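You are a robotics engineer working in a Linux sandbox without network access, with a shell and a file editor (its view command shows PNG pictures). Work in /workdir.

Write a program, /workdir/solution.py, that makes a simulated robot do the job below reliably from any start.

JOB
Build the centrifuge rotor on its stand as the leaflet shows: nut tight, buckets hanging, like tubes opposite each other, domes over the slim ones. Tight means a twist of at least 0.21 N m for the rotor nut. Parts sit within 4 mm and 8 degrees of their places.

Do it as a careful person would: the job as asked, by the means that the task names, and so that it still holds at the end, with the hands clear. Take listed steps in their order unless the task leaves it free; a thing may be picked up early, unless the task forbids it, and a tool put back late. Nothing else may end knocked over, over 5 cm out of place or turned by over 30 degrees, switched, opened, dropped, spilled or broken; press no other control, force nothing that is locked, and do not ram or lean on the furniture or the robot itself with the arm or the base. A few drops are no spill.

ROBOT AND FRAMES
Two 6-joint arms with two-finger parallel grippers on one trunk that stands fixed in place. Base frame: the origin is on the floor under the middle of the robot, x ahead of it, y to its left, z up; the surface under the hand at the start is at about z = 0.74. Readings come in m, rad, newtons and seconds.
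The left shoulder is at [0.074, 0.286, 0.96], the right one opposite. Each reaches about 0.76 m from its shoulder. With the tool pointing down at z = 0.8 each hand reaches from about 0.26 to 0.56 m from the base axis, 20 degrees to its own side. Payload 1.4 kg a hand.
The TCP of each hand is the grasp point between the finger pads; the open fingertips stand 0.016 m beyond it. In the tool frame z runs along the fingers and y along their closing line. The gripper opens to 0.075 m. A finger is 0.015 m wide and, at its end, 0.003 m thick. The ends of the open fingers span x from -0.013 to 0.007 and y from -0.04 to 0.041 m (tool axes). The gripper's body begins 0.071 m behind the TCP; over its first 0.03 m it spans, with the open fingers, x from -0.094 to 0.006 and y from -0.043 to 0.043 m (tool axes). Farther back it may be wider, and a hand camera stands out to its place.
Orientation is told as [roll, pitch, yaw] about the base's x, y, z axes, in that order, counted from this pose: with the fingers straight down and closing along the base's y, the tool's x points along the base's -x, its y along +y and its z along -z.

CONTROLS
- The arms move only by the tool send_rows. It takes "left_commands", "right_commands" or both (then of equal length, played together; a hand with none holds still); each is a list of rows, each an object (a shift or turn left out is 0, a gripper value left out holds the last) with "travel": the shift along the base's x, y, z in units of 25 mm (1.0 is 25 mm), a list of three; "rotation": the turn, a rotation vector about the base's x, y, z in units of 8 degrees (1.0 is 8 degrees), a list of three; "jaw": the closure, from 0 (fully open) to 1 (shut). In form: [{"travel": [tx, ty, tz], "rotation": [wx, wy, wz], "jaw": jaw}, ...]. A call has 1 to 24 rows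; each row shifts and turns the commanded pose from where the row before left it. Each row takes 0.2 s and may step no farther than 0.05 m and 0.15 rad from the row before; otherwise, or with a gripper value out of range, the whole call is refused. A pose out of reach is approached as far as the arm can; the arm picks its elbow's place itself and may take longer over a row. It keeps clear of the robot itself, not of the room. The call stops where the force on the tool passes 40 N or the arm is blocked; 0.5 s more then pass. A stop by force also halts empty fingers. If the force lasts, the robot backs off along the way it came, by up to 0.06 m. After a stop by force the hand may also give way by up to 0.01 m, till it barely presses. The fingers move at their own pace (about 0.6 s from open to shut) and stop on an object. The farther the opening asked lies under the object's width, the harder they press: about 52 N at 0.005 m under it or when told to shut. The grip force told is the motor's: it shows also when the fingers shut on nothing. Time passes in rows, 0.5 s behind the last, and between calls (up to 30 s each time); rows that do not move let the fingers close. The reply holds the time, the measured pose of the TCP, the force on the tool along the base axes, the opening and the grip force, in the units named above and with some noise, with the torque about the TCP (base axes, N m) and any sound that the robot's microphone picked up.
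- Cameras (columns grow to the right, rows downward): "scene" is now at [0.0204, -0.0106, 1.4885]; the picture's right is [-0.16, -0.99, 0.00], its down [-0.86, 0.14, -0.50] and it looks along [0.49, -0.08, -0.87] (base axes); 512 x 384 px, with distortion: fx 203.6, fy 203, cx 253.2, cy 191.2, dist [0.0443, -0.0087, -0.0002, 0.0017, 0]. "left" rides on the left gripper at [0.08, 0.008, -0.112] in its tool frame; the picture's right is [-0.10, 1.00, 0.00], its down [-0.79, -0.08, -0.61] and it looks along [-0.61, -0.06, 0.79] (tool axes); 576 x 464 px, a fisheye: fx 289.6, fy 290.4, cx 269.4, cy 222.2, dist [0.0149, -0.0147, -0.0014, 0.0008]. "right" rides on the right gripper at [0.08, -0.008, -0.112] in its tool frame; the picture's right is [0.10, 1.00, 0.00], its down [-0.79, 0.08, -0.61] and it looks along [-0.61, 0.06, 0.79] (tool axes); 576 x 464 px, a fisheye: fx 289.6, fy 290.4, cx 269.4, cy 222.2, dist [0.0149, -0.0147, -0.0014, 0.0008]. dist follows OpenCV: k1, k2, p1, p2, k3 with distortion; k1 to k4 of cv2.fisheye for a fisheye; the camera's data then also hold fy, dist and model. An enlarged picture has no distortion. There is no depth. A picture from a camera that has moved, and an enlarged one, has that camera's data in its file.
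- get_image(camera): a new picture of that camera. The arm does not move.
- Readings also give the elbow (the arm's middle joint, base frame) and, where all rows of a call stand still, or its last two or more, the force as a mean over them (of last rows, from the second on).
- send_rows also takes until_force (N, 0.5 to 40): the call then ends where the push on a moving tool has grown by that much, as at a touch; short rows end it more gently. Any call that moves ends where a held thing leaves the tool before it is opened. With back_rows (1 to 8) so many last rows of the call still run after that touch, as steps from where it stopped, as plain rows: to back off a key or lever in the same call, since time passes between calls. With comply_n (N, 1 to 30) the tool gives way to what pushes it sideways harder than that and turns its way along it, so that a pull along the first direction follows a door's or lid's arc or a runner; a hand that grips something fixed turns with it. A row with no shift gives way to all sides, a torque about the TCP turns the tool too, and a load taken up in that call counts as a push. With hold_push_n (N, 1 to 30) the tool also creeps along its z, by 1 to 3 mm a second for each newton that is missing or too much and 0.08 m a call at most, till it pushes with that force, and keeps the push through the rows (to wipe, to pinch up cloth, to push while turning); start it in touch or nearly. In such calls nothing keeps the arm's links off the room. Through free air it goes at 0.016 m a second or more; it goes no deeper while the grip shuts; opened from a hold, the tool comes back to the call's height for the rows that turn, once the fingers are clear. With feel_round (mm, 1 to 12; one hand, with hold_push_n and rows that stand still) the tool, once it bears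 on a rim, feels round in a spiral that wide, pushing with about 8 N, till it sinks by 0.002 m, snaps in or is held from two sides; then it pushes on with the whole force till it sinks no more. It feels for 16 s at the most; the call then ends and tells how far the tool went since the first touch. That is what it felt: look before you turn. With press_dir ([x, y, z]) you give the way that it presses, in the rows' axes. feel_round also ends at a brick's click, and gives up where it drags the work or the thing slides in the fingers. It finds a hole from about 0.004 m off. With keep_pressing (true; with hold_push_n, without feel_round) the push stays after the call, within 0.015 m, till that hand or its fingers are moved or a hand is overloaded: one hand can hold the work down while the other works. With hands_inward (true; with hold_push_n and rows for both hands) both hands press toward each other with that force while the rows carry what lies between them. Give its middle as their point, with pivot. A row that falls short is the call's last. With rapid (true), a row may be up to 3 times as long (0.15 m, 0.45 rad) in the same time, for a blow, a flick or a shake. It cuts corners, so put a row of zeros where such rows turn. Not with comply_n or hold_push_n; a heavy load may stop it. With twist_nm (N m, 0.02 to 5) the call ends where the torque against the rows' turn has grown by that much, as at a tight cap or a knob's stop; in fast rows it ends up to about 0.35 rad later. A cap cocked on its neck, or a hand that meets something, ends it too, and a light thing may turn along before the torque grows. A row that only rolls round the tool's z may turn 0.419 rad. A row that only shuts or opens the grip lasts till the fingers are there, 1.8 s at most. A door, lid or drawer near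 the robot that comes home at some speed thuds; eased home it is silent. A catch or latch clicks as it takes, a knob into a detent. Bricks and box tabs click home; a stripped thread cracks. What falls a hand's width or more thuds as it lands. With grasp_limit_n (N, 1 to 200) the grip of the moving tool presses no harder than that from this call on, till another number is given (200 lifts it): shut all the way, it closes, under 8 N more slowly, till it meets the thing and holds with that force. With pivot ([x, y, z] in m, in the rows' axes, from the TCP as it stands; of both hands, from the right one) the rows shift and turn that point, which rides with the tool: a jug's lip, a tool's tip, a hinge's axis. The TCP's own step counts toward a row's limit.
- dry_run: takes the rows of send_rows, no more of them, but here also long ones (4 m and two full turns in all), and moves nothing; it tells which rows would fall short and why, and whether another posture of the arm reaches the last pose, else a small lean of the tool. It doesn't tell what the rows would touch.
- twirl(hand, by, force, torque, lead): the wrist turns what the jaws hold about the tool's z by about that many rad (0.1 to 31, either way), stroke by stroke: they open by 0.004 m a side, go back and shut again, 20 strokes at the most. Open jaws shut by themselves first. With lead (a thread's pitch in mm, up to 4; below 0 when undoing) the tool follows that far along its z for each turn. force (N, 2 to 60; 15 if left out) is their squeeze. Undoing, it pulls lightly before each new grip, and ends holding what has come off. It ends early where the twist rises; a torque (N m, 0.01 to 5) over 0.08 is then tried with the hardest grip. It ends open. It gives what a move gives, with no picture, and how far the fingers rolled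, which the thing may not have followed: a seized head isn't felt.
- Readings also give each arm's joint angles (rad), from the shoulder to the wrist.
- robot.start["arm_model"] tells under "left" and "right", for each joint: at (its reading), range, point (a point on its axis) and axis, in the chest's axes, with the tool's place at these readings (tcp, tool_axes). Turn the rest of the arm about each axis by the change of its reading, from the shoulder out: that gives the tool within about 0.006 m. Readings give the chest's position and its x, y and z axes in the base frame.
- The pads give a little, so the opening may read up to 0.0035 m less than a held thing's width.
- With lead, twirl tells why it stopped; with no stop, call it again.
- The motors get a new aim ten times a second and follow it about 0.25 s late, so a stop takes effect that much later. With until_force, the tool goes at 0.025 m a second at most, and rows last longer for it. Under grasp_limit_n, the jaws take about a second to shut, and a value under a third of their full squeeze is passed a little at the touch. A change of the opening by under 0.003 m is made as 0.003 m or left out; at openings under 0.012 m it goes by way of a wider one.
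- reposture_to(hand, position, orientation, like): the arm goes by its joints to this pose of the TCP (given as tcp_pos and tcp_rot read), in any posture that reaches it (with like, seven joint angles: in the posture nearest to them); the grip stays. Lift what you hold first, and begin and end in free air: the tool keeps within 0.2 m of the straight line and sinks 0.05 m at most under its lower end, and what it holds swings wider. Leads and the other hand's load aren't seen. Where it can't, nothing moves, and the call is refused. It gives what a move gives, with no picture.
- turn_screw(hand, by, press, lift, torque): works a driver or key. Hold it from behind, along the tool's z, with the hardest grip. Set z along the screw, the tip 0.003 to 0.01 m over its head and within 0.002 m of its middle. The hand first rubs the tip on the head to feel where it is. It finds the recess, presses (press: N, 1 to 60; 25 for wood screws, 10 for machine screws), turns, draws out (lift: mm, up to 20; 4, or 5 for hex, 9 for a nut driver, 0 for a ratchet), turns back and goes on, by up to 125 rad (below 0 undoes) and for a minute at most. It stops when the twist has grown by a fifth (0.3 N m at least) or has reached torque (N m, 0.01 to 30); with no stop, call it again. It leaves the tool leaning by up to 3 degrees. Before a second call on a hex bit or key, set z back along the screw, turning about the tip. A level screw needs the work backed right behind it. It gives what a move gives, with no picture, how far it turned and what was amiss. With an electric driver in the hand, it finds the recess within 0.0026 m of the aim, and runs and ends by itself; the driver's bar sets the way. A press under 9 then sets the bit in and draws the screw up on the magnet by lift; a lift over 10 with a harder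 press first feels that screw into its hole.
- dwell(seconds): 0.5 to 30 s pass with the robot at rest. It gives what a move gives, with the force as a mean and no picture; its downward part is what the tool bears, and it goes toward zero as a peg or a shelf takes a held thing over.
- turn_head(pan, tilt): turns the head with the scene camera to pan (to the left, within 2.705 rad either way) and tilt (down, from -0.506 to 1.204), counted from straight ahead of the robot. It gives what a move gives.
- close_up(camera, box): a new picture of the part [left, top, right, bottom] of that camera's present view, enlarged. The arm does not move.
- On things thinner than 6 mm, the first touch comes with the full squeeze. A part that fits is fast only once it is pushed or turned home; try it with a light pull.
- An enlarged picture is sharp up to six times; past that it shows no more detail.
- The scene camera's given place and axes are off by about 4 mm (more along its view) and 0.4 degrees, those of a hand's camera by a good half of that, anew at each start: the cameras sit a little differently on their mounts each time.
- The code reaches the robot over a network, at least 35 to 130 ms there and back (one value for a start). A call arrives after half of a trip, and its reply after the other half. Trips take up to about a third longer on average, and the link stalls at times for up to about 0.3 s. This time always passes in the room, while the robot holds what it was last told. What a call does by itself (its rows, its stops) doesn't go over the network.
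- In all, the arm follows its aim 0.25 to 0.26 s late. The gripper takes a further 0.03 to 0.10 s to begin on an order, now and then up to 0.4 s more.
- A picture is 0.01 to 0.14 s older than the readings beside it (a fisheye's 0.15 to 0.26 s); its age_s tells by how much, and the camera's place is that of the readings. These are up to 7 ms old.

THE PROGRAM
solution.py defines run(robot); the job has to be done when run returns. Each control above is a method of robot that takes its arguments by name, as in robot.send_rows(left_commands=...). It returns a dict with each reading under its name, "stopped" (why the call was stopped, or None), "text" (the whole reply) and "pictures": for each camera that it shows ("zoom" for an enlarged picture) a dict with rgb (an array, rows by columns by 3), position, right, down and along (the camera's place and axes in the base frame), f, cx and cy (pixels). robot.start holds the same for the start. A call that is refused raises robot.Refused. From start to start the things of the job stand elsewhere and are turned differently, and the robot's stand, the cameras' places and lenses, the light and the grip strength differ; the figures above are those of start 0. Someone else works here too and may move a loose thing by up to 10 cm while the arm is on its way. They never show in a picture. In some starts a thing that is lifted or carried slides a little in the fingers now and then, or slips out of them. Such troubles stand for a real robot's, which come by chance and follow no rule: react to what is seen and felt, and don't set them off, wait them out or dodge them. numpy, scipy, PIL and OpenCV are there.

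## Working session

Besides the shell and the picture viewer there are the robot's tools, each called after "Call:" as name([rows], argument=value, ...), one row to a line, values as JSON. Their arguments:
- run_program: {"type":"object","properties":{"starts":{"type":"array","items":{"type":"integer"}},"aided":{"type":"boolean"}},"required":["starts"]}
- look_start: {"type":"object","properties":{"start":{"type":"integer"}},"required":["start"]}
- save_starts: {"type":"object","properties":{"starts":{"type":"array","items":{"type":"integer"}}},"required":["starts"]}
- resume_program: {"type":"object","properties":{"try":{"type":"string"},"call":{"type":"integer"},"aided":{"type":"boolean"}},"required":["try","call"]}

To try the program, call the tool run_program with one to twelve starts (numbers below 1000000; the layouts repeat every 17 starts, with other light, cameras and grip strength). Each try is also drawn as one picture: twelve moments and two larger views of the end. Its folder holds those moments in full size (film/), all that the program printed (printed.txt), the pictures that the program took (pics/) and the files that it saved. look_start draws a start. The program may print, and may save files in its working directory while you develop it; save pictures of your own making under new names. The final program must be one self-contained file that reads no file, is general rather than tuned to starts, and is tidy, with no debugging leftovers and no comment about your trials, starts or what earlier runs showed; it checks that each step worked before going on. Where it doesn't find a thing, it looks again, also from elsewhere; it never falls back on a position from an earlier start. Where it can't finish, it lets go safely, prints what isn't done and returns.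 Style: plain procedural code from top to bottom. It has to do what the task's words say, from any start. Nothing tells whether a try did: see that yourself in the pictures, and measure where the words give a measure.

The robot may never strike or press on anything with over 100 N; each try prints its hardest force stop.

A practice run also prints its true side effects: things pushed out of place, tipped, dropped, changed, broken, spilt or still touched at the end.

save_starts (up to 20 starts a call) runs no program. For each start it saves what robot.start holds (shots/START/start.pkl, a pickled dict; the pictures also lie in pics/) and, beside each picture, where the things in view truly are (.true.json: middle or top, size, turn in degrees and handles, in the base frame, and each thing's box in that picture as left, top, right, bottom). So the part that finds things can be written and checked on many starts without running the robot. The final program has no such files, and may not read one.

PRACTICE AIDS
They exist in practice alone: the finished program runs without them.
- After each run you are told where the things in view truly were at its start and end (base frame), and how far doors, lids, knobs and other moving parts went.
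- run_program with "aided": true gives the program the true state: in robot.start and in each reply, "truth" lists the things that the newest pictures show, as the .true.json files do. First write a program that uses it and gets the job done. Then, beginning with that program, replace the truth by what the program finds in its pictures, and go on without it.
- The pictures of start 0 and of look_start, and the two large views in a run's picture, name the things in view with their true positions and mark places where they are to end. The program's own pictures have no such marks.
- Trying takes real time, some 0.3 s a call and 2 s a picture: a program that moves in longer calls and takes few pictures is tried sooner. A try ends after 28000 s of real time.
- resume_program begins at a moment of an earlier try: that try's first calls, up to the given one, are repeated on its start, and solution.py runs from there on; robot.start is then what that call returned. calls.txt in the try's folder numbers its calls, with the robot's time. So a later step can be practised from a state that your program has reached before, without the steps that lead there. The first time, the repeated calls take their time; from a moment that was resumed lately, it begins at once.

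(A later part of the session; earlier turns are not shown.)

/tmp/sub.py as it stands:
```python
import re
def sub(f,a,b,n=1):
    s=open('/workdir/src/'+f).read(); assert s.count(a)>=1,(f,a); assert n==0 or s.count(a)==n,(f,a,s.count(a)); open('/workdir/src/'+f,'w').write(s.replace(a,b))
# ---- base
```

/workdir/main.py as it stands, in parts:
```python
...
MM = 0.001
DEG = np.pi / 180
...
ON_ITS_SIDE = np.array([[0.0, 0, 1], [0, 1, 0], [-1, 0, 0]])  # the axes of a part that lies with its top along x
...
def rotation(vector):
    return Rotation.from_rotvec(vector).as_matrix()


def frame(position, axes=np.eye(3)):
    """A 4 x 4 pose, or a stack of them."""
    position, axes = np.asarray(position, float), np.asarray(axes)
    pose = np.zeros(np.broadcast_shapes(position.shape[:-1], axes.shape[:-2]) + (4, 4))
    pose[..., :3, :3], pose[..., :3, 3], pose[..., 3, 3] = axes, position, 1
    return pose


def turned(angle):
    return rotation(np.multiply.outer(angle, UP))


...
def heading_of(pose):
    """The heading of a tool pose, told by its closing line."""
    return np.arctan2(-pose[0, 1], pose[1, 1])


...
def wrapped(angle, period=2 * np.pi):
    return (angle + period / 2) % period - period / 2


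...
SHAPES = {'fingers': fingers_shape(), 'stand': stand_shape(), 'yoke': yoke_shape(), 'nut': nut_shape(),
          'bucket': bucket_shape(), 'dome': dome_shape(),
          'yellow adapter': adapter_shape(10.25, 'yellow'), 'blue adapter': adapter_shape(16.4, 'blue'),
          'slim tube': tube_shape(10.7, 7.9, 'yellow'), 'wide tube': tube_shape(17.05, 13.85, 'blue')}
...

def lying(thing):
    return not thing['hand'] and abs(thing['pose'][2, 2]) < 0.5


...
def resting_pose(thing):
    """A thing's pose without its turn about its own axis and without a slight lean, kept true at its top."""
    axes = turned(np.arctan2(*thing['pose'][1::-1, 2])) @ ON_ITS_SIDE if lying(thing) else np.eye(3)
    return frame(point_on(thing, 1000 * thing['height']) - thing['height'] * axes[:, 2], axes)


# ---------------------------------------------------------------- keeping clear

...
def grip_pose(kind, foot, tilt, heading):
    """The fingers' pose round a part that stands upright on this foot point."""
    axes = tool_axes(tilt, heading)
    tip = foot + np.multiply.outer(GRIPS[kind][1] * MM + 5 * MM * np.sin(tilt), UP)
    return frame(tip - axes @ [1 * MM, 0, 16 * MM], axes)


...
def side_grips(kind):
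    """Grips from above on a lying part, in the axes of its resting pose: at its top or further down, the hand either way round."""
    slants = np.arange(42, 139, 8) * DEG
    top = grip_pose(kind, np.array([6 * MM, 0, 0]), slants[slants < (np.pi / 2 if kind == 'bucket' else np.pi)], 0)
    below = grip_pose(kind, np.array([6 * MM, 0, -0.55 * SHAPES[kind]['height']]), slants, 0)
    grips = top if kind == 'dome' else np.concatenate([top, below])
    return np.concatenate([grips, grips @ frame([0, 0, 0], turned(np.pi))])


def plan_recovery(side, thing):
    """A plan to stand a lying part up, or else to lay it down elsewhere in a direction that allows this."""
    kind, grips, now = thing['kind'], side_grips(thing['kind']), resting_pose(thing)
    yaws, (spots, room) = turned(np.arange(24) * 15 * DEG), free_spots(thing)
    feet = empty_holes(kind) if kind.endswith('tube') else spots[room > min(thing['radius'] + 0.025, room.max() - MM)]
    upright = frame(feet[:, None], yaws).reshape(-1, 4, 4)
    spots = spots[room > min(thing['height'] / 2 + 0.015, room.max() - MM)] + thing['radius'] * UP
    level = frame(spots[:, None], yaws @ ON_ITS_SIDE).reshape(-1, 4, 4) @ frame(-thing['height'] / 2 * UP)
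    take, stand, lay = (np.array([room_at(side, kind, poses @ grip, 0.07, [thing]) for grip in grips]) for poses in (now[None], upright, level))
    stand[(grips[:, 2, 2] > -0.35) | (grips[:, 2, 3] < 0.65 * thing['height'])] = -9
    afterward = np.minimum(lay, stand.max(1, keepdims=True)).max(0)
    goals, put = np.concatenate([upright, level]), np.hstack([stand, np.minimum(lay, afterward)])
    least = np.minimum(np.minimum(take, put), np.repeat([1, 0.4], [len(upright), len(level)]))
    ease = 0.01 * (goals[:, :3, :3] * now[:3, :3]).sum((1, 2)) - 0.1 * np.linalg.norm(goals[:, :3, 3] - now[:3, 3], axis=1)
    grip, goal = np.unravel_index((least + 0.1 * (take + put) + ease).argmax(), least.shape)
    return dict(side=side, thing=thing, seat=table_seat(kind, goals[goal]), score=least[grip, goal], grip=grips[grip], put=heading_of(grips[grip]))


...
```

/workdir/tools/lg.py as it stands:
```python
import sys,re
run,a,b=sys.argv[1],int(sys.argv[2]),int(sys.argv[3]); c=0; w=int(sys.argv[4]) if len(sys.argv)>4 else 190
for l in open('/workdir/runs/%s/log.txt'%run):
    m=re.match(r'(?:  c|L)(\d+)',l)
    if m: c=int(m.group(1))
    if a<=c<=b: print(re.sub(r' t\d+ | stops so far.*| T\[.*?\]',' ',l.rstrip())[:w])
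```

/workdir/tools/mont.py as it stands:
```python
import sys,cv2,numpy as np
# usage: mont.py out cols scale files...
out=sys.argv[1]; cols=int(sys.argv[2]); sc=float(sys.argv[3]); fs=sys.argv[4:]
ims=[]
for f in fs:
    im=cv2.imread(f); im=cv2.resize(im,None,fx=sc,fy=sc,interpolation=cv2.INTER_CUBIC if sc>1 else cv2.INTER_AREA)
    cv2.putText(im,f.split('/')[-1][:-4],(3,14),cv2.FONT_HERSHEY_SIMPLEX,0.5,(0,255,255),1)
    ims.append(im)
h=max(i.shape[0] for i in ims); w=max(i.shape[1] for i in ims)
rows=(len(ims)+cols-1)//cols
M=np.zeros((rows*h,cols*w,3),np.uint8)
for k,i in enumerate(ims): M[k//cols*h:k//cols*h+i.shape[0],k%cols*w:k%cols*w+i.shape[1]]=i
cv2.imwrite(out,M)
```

View /workdir/view/a.png

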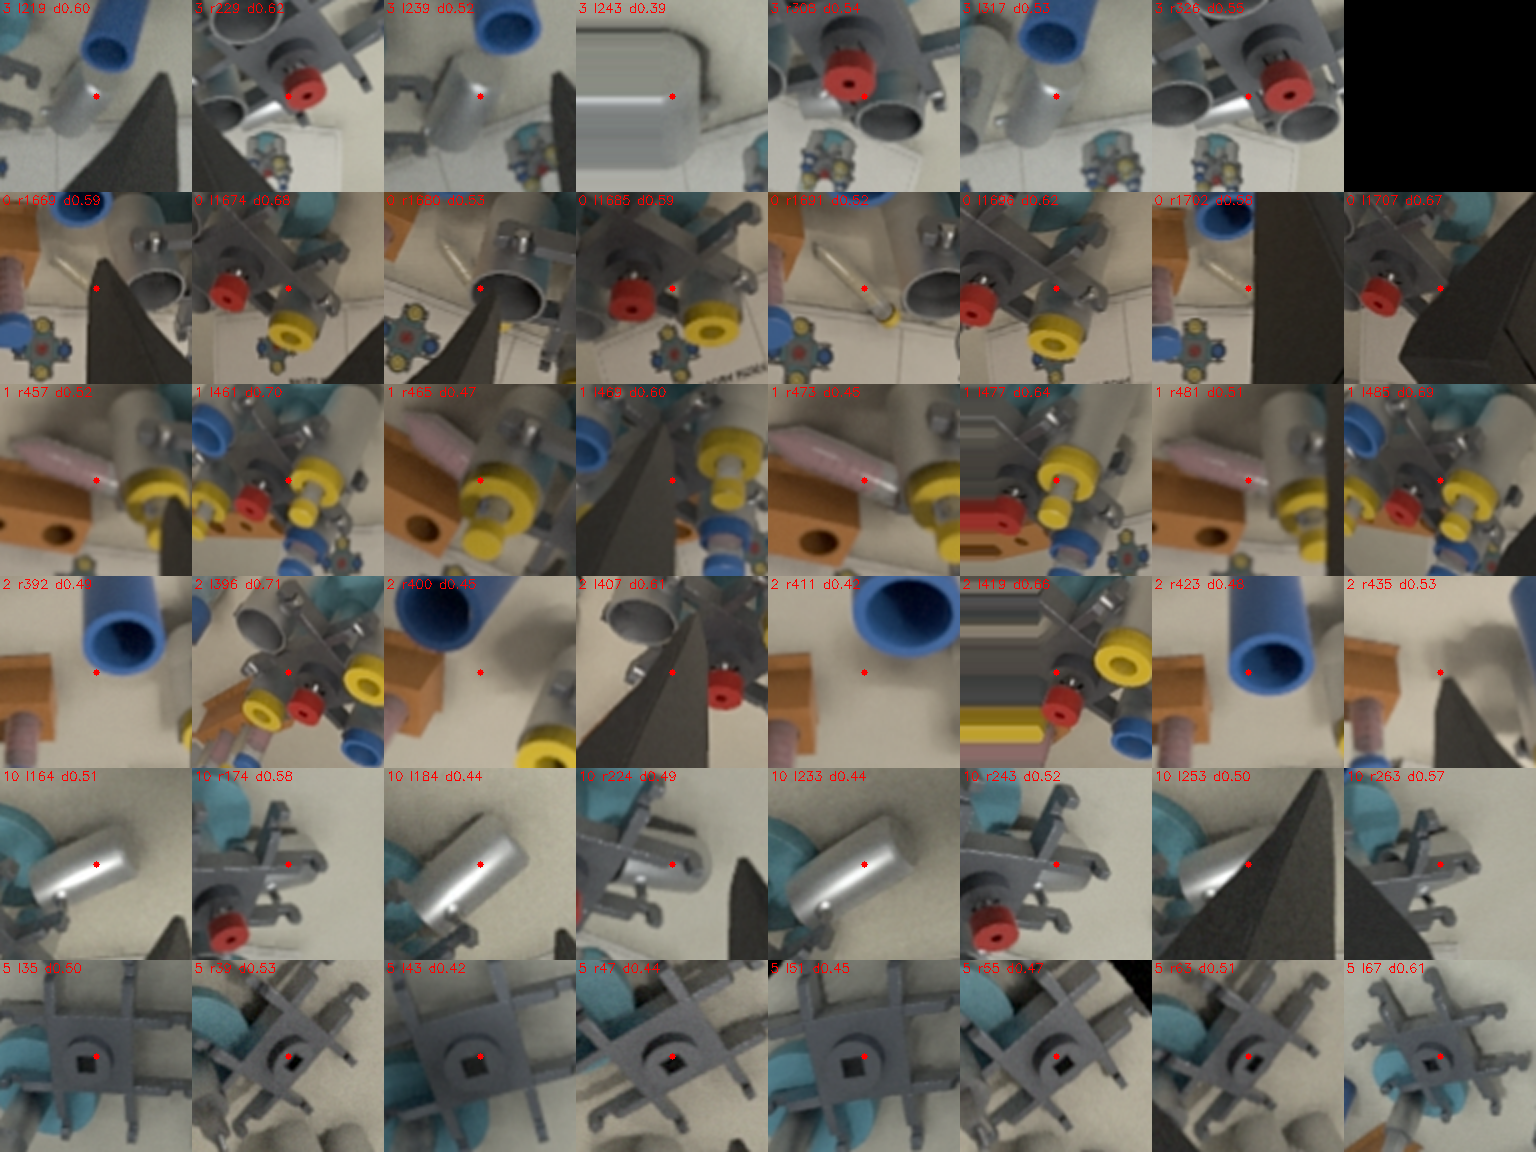

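```bash
cd /workdir && for a in "028_start11 285 700" "028_start3 550 880" "028_start1 510 570" "028_start8 100 280" ; do echo "#### $a"; python tools/lg.py $a 170 | grep -E '^==|^   OFF|stopped|Unfin|out of reach' | cut -c1-190 | head -42; done
```

```text
#### 028_start11 285 700
== take -> True
== set_in c287 left bucket score0.10 tilt43 take-90 put-90 seat [462.8 50.1 769.9] axis [0.0 0.0 1.0]
  c288 l n8 d[-0.7 1.4 139.9] r[0.0 -0.0 0.0] -> [540.6 62.7 940.0] F[1.1 0.4 -0.1]  w0.0 stopped in row 4 (left hand): the held thing left the tool; the commanded pose i
== set_in -> False
   OFF bucket [77.4 72.3 1.7] match None
== take c296 left bucket score-0.04 tilt89 take-180 put-180 LYING seat [487.4 177.6 764.9] axis [-1.0 0.0 0.0]
== take -> False
== take c308 left bucket score0.05 tilt82 take-180 put-180 LYING seat [548.9 170.1 764.9] axis [-1.0 0.0 0.0]
== take -> False
== take c320 left bucket score0.05 tilt82 take-180 put-180 LYING seat [548.7 170.2 764.9] axis [-1.0 0.0 0.0]
== take -> False
== take c332 left bucket score0.04 tilt82 take-180 put-180 LYING seat [548.6 170.3 764.9] axis [-1.0 0.0 0.0]
== take -> False
== take c344 left bucket score0.06 tilt82 take-180 put-180 LYING seat [548.4 170.4 764.9] axis [-1.0 0.0 0.0]
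== take -> False
== take c356 left bucket score0.03 tilt82 take-180 put-180 LYING seat [548.3 170.5 764.9] axis [-1.0 0.0 0.0]
== take -> False
== take c368 left bucket score0.01 tilt82 take-180 put-180 LYING seat [548.1 170.6 764.9] axis [-1.0 0.0 0.0]
== take -> False
== take c380 left bucket score0.01 tilt82 take-180 put-180 LYING seat [547.9 170.8 764.9] axis [-1.0 0.0 0.0]
== take -> False
    raise Unfinished(f"a {seat['kind']} could not be put into its place")
main.Unfinished: a bucket could not be put into its place
== take c384 right blue adapter score1.27 tilt43 take15 put30 seat [547.8 -12.1 774.6] axis [0.0 0.0 1.0]
== take -> True
== set_in c401 right blue adapter score1.27 tilt43 take15 put30 seat [547.9 -12.5 774.1] axis [0.0 0.0 1.0]
== set_in -> True
   OFF blue adapter [0.9 0.1 0.3] match 0.647887323943662
== take c422 right yellow adapter score1.39 tilt23 take20 put25 seat [486.7 -99.2 774.6] axis [0.0 0.0 1.0]
== take -> True
== set_in c437 right yellow adapter score1.39 tilt23 take20 put25 seat [487.6 -99.5 774.6] axis [0.0 0.0 1.0]
== set_in -> True
   OFF yellow adapter [1.0 0.2 0.5] match 0.95
== take c461 right yellow adapter score1.39 tilt23 take-5 put35 seat [401.7 -38.0 774.7] axis [0.0 0.0 1.0]
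== take -> True
== set_in c475 right yellow adapter score1.39 tilt23 take-5 put35 seat [401.8 -38.3 774.7] axis [0.0 0.0 1.0]
== set_in -> True
   OFF yellow adapter [0.5 -0.1 0.1] match 0.9
== take c498 right wide tube score1.26 tilt43 take-10 put30 seat [550.0 -12.9 780.3] axis [0.0 0.0 1.0]
== take -> True
== set_in c515 right wide tube score1.26 tilt43 take-10 put30 seat [550.2 -12.8 780.4] axis [0.0 0.0 1.0]
  c560 r n5 d[2.2 1.1 3.7] r[-0.3 0.4 -0.3] -> [537.5 -22.6 1008.4] F[-0.6 -0.3 0.4]  w34.1  right hand out of reach, approached as far as the arm can: row 1 (row 1: the 
#### 028_start3 550 880
== set_in -> False
   OFF slim tube [75.0 115.3 1.0] match None
== take c556 right wide tube score1.39 tilt23 take5 put-20 seat [414.1 -446.6 743.7] axis [0.0 0.0 1.0]
== take -> True
== set_in c564 right wide tube score1.39 tilt23 take5 put-20 seat [414.3 -446.5 743.9] axis [0.0 0.0 1.0]
== set_in -> True
   OFF wide tube [1.4 0.7 0.4] match 0.8481012658227848
== take c593 right dome score1.39 tilt23 take20 put10 seat [379.0 -233.7 740.0] axis [0.0 0.0 1.0]
== take -> True
== set_in c601 right dome score1.39 tilt23 take20 put10 seat [379.2 -234.7 740.8] axis [0.0 0.0 1.0]
== set_in -> True
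   OFF dome [0.7 -0.1 0.4] match 0.8299319727891157
== take c617 right dome score1.39 tilt23 take10 put20 seat [329.0 -204.8 740.0] axis [0.0 0.0 1.0]
== take -> True
== set_in c625 right dome score1.39 tilt23 take10 put20 seat [329.0 -205.3 739.9] axis [0.0 0.0 1.0]
== set_in -> True
   OFF dome [0.2 0.9 0.3] match 0.8367346938775511
== take c640 right dome score1.39 tilt23 take20 put10 seat [379.3 -234.1 740.0] axis [0.0 0.0 1.0]
== take -> True
== set_in c648 right dome score1.39 tilt23 take20 put10 seat [379.4 -233.5 740.0] axis [0.0 0.0 1.0]
== set_in -> True
   OFF dome [0.8 1.2 0.1] match 0.7959183673469388
== take c664 right dome score1.39 tilt23 take10 put20 seat [329.1 -205.0 740.0] axis [0.0 0.0 1.0]
== take -> True
== set_in c674 right dome score1.39 tilt23 take10 put20 seat [330.1 -206.4 740.0] axis [0.0 0.0 1.0]
== set_in -> True
   OFF dome [1.4 0.7 0.3] match 0.8231292517006803
== take c688 right dome score1.39 tilt23 take20 put10 seat [379.4 -234.0 740.0] axis [0.0 0.0 1.0]
== take -> True
== set_in c698 right dome score1.39 tilt23 take20 put10 seat [379.5 -234.0 740.1] axis [0.0 0.0 1.0]
== set_in -> True
   OFF dome [1.8 1.3 0.8] match 0.8095238095238095
== take c712 right dome score1.39 tilt23 take10 put20 seat [330.3 -206.2 740.0] axis [0.0 0.0 1.0]
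== take -> True
== set_in c721 right dome score1.39 tilt23 take10 put20 seat [330.1 -206.9 740.0] axis [0.0 0.0 1.0]
== set_in -> True
   OFF dome [0.8 1.2 0.4] match 0.8367346938775511
== take c742 right dome score1.39 tilt23 take20 put10 seat [378.9 -235.3 740.0] axis [0.0 0.0 1.0]
== take -> True
== set_in c750 right dome score1.39 tilt23 take20 put10 seat [378.9 -235.8 740.2] axis [0.0 0.0 1.0]
== set_in -> True
   OFF dome [1.8 1.0 0.2] match 0.8287671232876712
#### 028_start1 510 570
== take -> True
== set_in c513 right dome score1.39 tilt23 take0 put35 seat [463.5 -25.0 847.9] axis [0.0 0.0 1.0]
== DROP dome row 14 of 23
== set_in -> False
   OFF dome [46.8 76.7 0.6] match None
== take c524 right dome score1.39 tilt23 take25 put35 seat [464.3 -24.6 847.9] axis [0.0 0.0 1.0]
== take -> True
== set_in c532 right dome score1.39 tilt23 take25 put35 seat [464.2 -24.6 847.9] axis [0.0 0.0 1.0]
== set_in -> True
   OFF dome [0.5 1.2 0.3] match 0.8344827586206897
    raise Unfinished(f"a {thing['kind']} has fallen where no hand can take it")
main.Unfinished: a dome has fallen where no hand can take it
#### 028_start8 100 280
  c101 l n24 d[-39.9 -401.4 158.2] r[-7.0 0.4 31.4] -> [541.7 -96.2 1010.5] F[1.5 -1.4 0.6]  w0.0 stopped in row 24 (left hand): the held thing left the tool; the command
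== set_in -> False
   OFF bucket [34.5 147.5 1.5] match None
== take c121 left bucket score0.80 tilt52 take-80 put-55 seat [543.4 -138.9 769.8] axis [0.0 0.0 1.0]
== take -> True
== set_in c130 left bucket score0.80 tilt52 take-80 put-55 seat [543.5 -138.9 769.8] axis [0.0 0.0 1.0]
== set_in -> True
   OFF bucket [1.7 1.5 2.4] match 0.7361111111111112
== take c182 left bucket score1.26 tilt43 take-5 put-50 seat [558.7 -33.5 769.9] axis [0.0 0.0 1.0]
== take -> True
== set_in c191 left bucket score1.26 tilt43 take-5 put-50 seat [559.3 -33.7 769.9] axis [0.0 0.0 1.0]
  c193 l n4 d[7.1 -5.0 17.2] r[-1.4 -2.5 -0.0] -> [569.2 66.0 886.7] F[0.5 -0.6 0.1]  w34.5 stopped in row 4 (left hand): the held thing left the tool; the commanded pose
== set_in -> False
   OFF bucket [100.9 23.5 1.2] match None
== take c202 left bucket score1.26 tilt44 take20 put-50 seat [558.5 -33.5 769.8] axis [0.0 0.0 1.0]
== take -> True
== set_in c212 left bucket score1.26 tilt44 take20 put-50 seat [558.5 -33.4 769.8] axis [0.0 0.0 1.0]
== set_in -> True
   OFF bucket [1.7 -1.4 2.2] match 0.835
    raise Unfinished(f"a {thing['kind']} has fallen where no hand can take it")
main.Unfinished: a bucket has fallen where no hand can take it
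== take c237 right yellow adapter score1.30 tilt39 take0 put30 seat [560.8 -35.2 773.8] axis [0.0 0.0 1.0]
== take -> True
== set_in c245 right yellow adapter score1.30 tilt39 take0 put30 seat [560.5 -35.2 773.4] axis [0.0 0.0 1.0]
== set_in -> True
   OFF yellow adapter [0.3 -0.4 1.9] match 0.9666666666666667
== take c266 right yellow adapter score1.37 tilt27 take-10 put20 seat [545.6 -137.6 773.7] axis [0.0 0.0 1.0]
== take -> True
== set_in c274 right yellow adapter score1.37 tilt27 take-10 put20 seat [545.6 -137.2 773.5] axis [0.0 0.0 1.0]
== DROP yellow adapter row 12 of 18
== set_in -> False
   OFF yellow adapter [7.9 117.7 2.0] match None
```

```bash
cd /workdir && python tools/lg.py 028_start11 288 320 210; python tools/mont.py view/a.png 3 0.8 $(ls runs/028_start11/ov/*.jpg | awk -F/ '$4>"0290" && $4<"0312"' | head -9)
```

```text
  c288 l n8 d[-0.7 1.4 139.9] r[0.0 -0.0 0.0] -> [540.6 62.7 940.0] F[1.1 0.4 -0.1]  w0.0 stopped in row 4 (left hand): the held thing left the tool; the commanded pose is now the measured one stopped in row 4 
  c289 l n1 d[0.0 0.0 0.0] r[0.0 0.0 0.0] -> [539.6 62.9 937.5] F[-0.5 0.1 -0.7]  w64.9
== set_in -> False
   OFF bucket [77.4 72.3 1.7] match None
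   bucket         est [539.8 53.0 886.0] lean[-40.5 1.4] yaw -173.2 | ([0.545, -0.009, 0.814], -167.0, 0, [0.77, 0.858])
   yoke           est [475.2 -23.9 840.2] lean[0.1 -0.1] yaw 99.5 | ([0.473, -0.025, 0.84], -78.0, 0, [0.825, 0.855])
  c290 l n23 d[-225.2 222.5 98.8] r[19.8 26.0 88.5] -> [311.9 279.2 1042.6] F[1.1 -0.2 -0.3]  w75.0
L291 l f1201 corr[0.8 -0.6 -1.1 -0.0 0.0 -0.1] st2:83 yo14:45 bu15:26 bu16:79 bu17:65 bu38:31
L292 l f289 corr[0.0 0.1 0.5 -0.0 -0.0 -0.0] fi0:93 st2:76 bl3:67 ye5:100 ye6:82 do7:92 wi10:75 sl11:70 wi12:70 yo14:45 bu15:72 bu16:79 bu17:58
L293 l f943 corr[0.1 -0.1 -0.2 -0.0 0.0 -0.0] fi0:96 st2:90 yo14:52 bu16:76
L294 l f289 corr[0.1 0.3 0.1 0.0 -0.0 0.0] fi0:93 st2:75 bl3:69 ye5:100 ye6:82 do7:86 wi10:76 sl11:73 wi12:70 yo14:45 bu15:73 bu16:76 bu17:66 bu39:76
  c295 l n14 d[114.9 -195.3 -157.3] r[-1.9 -7.9 -0.7] -> [431.5 92.1 883.5] F[-0.5 0.5 0.1]  w75.0
L296 l f694 corr[0.5 0.9 0.4 0.2 -0.1 0.2] fi0:89 st2:92 yo14:55 bu16:77 bu39:89
== take c296 left bucket score-0.04 tilt89 take-180 put-180 LYING seat [487.4 177.6 764.9] axis [-1.0 0.0 0.0]
  c297 l n8 d[51.9 9.7 -8.4] r[-1.1 23.1 8.0] -> [481.9 101.2 877.6] F[-4.1 1.4 -1.0]  w64.9
L298 l f289 corr[-2.0 -0.1 -1.7 0.2 -0.1 -0.3] st2:72 yo14:57 bu15:74 bu16:83 bu17:64 bu40:79
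  c299 l n6 d[6.1 -1.6 -55.9] r[-0.5 -0.6 0.4] -> [482.8 98.5 851.8] F[-0.7 1.2 9.4]  w64.9
  c300 l n7 d[-0.4 0.8 70.7] r[0.0 -0.0 0.0] -> [491.9 96.0 893.5] F[-0.9 1.1 -0.3]  w64.9
== take -> False
  c301 l n4 d[-0.1 0.1 8.7] r[-0.0 -0.0 0.0] -> [504.1 91.2 899.7] F[-2.5 2.2 -0.6]  w64.9
  c302 l n13 d[-188.8 195.1 141.6] r[5.2 -10.8 -7.2] -> [296.8 286.4 1044.6] F[0.6 -0.8 1.3]  w75.0
L303 l f1210 corr[1.4 -0.1 0.9 -0.1 0.1 0.0] st2:88 yo14:63 bu15:64 bu16:80 bu17:20 bu41:34
L304 l f289 corr[-0.2 0.3 0.3 -0.0 -0.0 0.0] fi0:93 st2:78 bl3:69 ye6:80 do7:88 wi10:74 sl11:65 wi12:81 yo14:47 bu15:74 bu16:69 bu17:65
L305 l f956 corr[0.4 -0.0 -0.2 -0.0 0.0 -0.1] fi0:97 st2:91 yo14:69 bu16:75
L306 l f289 corr[0.1 0.3 0.1 0.0 0.0 0.0] fi0:93 st2:78 bl3:70 ye6:81 do7:93 wi10:75 sl11:70 wi12:77 yo14:46 bu15:75 bu16:69 bu17:63 bu42:79
  c307 l n14 d[129.7 -202.8 -160.4] r[-4.3 -11.3 -3.2] -> [429.0 95.4 879.7] F[-0.5 0.5 0.3]  w75.0
L308 l f707 corr[0.0 0.5 -0.1 0.1 -0.1 0.2] fi0:95 st2:90 yo14:72 bu42:93
== take c308 left bucket score0.05 tilt82 take-180 put-180 LYING seat [548.9 170.1 764.9] axis [-1.0 0.0 0.0]
  c309 l n7 d[54.4 5.6 -1.1] r[-0.7 14.9 9.4] -> [485.2 97.3 883.0] F[-2.2 1.8 -0.6]  w64.9
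L310 l f289 corr[-1.5 -0.4 -0.1 0.1 0.1 -0.2] st2:75 yo14:75 bu15:77 bu16:76 bu17:60 bu43:69
  c311 l n7 d[0.4 2.5 -64.1] r[-0.2 0.5 0.3] -> [482.1 98.8 851.8] F[-0.9 0.7 13.1]  w64.7
  c312 l n7 d[-0.2 0.7 70.9] r[0.0 0.0 0.0] -> [482.0 99.6 890.9] F[-1.8 0.7 -0.2]  w64.9
== take -> False
  c313 l n4 d[-0.0 0.1 8.9] r[0.0 -0.0 0.0] -> [483.2 99.1 898.4] F[-1.9 0.6 -0.3]  w64.9
  c314 l n12 d[-168.8 187.6 142.4] r[3.0 -7.2 -7.3] -> [311.8 280.8 1037.8] F[0.9 0.8 0.3]  w74.8
L315 l f1147 corr[1.4 -0.2 -0.1 0.0 -0.0 0.1] st2:87 yo14:61 bu15:64 bu16:81 bu17:65 bu44:35
L316 l f289 corr[-0.1 0.3 0.1 -0.0 -0.1 0.1] fi0:94 st2:78 bl3:68 ye6:75 do7:92 wi10:76 sl11:69 wi12:79 yo14:48 bu15:73 bu16:75 bu17:63
L317 l f889 corr[0.3 0.1 -0.1 -0.0 0.0 -0.1] fi0:92 st2:84 yo14:66 bu16:79
L318 l f289 corr[-0.0 0.3 0.1 0.0 -0.0 0.0] fi0:93 st2:79 bl3:70 ye6:74 do7:89 wi10:76 sl11:66 wi12:83 yo14:47 bu15:74 bu16:74 bu17:66 bu45:75
  c319 l n14 d[115.2 -196.9 -153.2] r[-2.8 -8.2 -2.8] -> [429.2 95.8 882.5] F[-0.7 0.5 -0.3]  w74.8
L320 l f709 corr[0.1 0.4 0.2 -0.0 -0.0 0.2] fi0:85 st2:87 yo14:73 bu16:76 bu45:92
== take c320 left bucket score0.05 tilt82 take-180 put-180 LYING seat [548.7 170.2 764.9] axis [-1.0 0.0 0.0]
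```

View /workdir/view/a.png

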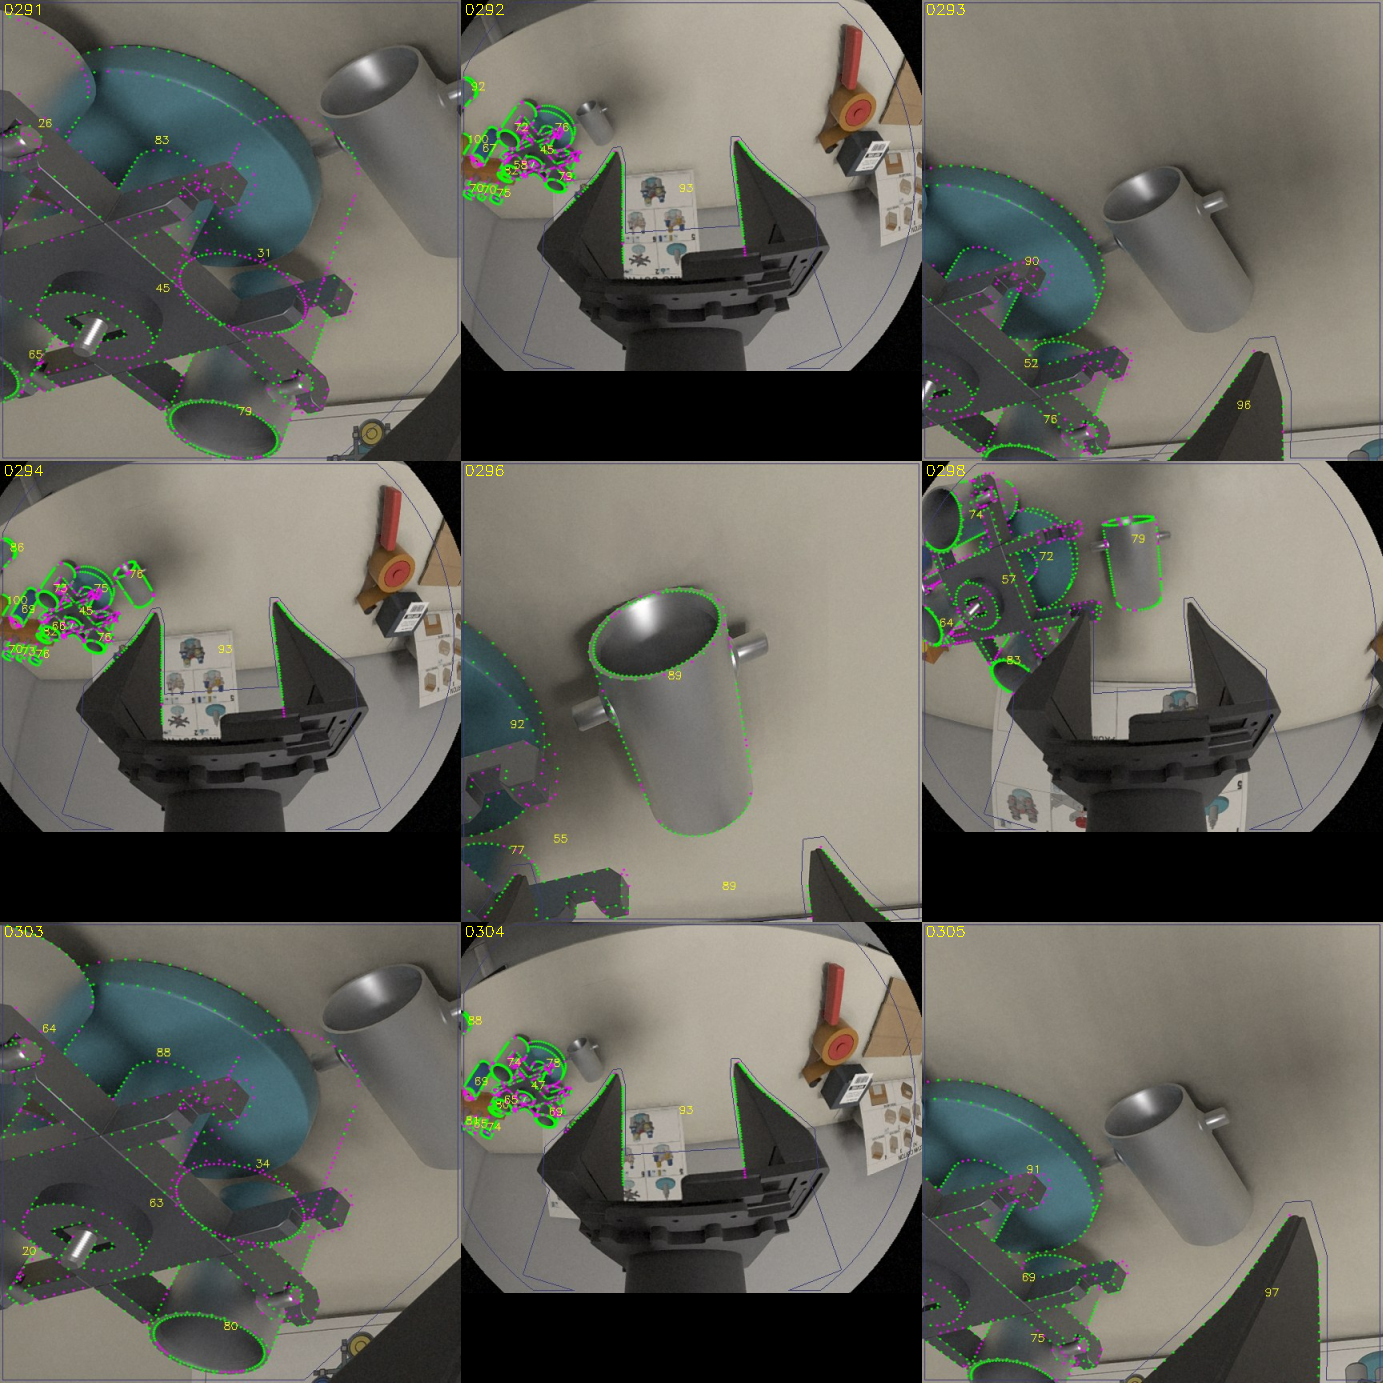

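```bash
cd /workdir && cp -r src src_028 && python tools/build.py && cp main.py /tmp/main_028.py && cat > /tmp/e4.py <<'E'
exec(open('/tmp/sub.py').read().split('# ---- base')[0])
sub('c_vision.py','''def lying(thing):
    return not thing['hand'] and abs(thing['pose'][2, 2]) < 0.5
''','''def fallen(thing):
    """Whether a thing lies on its side or stands on its head."""
    return not thing['hand'] and thing['pose'][2, 2] < 0.7


def lying(thing):
    return fallen(thing) and thing['pose'][2, 2] > -0.7
''')
sub('c_vision.py','''    """A thing's pose without its turn about its own axis and without a slight lean, kept true at its top."""
    axes = turned(np.arctan2(*thing['pose'][1::-1, 2])) @ ON_ITS_SIDE if lying(thing) else np.eye(3)
    return''','''    """A thing's pose without its turn about its own axis and without a slight lean, kept true at its top."""
    azimuth, lean = np.arctan2(*thing['pose'][1::-1, 2]), np.arccos(np.clip(thing['pose'][2, 2], -1, 1))
    slight = wrapped(lean, np.pi / 2)
    axes = turned(azimuth) @ rotation([0, lean - slight * (abs(slight) < 6 * DEG), 0])
    axes = axes if fallen(thing) else axes @ turned(-azimuth)
    return''')
sub('e_plan.py','''    """Grips from above on a lying part, in the axes of its resting pose: at its top or further down, the hand either way round."""
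    slants = np.arange(42, 139, 8) * DEG
    top = grip_pose(kind, np.array([6 * MM, 0, 0]), slants[slants < (np.pi / 2 if kind == 'bucket' else np.pi)], 0)
    below = grip_pose(kind, np.array([6 * MM, 0, -0.55 * SHAPES[kind]['height']]), slants, 0)
    grips = top if kind == 'dome' else np.concatenate([top, below])
    return''','''    """Grips from above on a lying part, in the axes of its resting pose: at its top or further down, the hand either way round."""
    slants = np.arange(42, 139, 8) * DEG
    drops = {'nut': [0], 'dome': [0], 'slim tube': [0, 35, 70], 'wide tube': [0, 35, 70]}.get(kind, [0, 40, 68])
    grips = np.concatenate([grip_pose(kind, np.array([6, 0, -drop]) * MM, slants, 0) for drop in drops])
    if kind == 'bucket':  # not over the pins
        grips = grips[(grips[:, 2, 2] < 0) | (grips[:, 2, 3] < 0.05)]
    return''')
sub('e_plan.py','''    """A plan to stand a lying part up, or else to lay it down elsewhere in a direction that allows this."""
    kind, grips, now = thing['kind'], side_grips(thing['kind']), resting_pose(thing)
''','''    """A plan to stand a fallen part up, or else to lay it down elsewhere in a direction that allows this."""
    kind, grips = thing['kind'], side_grips(thing['kind'])
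    rolls = frame([0, 0, 0], turned((np.array([0, -10, 10, -20, 20]) if lying(thing) else np.arange(0, 360, 15)) * DEG))
    now = resting_pose(thing)
''')
sub('e_plan.py','''for poses in (now[None], upright, level))
''','''for poses in (now @ rolls, upright, level))
    take -= 0.1 * abs(rolls[:, 0, 1]) * lying(thing)
    roll, take = rolls[take.argmax(1)], take.max(1, keepdims=True)
''')
sub('e_plan.py','''score=least[grip, goal], grip=grips[grip], put=heading_of(grips[grip]))''','''score=least[grip, goal],
                grip=roll[grip] @ grips[grip], put=heading_of(grips[grip]))''')
E
python /tmp/e4.py && grep -n "lying(" src/*.py
```

```text
src/c_vision.py:58:def lying(thing):
src/c_vision.py:192:    if thing['kind'].endswith('tube') and not thing['hand'] and not lying(thing):
src/c_vision.py:394:        if loose(other) and not lying(other):
src/d_motion.py:9:                for x, y, z in placed(thing['pose'], np.outer(np.linspace(top, foot, 5 if lying(thing) else 1), UP)):
src/d_motion.py:10:                    found.append([x, y, radius, z + radius * lying(thing)])
src/e_plan.py:117:    tubes = [thing for thing in of_kind(kind) if not lying(thing)]
src/e_plan.py:135:    rolls = frame([0, 0, 0], turned((np.array([0, -10, 10, -20, 20]) if lying(thing) else np.arange(0, 360, 15)) * DEG))
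src/e_plan.py:143:    take -= 0.1 * abs(rolls[:, 0, 1]) * lying(thing)
src/f_steps.py:31:    for thing in [thing for thing in world['things'] if seen(thing) and loose(thing) and not lying(thing)]:
src/f_steps.py:41:    return [thing for thing in of_kind(kind) if thing['keyed'] or not thing['period'] or lying(thing)]
src/f_steps.py:99:    depth = thing['radius'] / MM + 6 if lying(thing) else thing['height'] / MM - GRIPS[thing['kind']][1]
src/f_steps.py:308:        fallen = next((thing for thing, _ in moves if lying(thing)), None)
src/f_steps.py:309:        plans = [plan_move(plan_grip, thing, seat) for thing, seat in moves if not lying(thing)]
src/f_steps.py:324:    return [thing for thing in world['things'] if loose(thing) and not lying(thing) and thing['kind'].endswith(('adapter', 'dome', 'bucket'))]
```

```bash
cd /workdir; ls; wc -l src/*.py
```

```text
__pycache__
lib.py
main.py
pics
runs
shots
solution.py
src
src_022
src_027
src_028
start0
tools
view
  168 src/a_base.py
  142 src/b_shapes.py
  573 src/c_vision.py
  163 src/d_motion.py
  171 src/e_plan.py
  419 src/f_steps.py
   91 src/z_run.py
 1727 total
```

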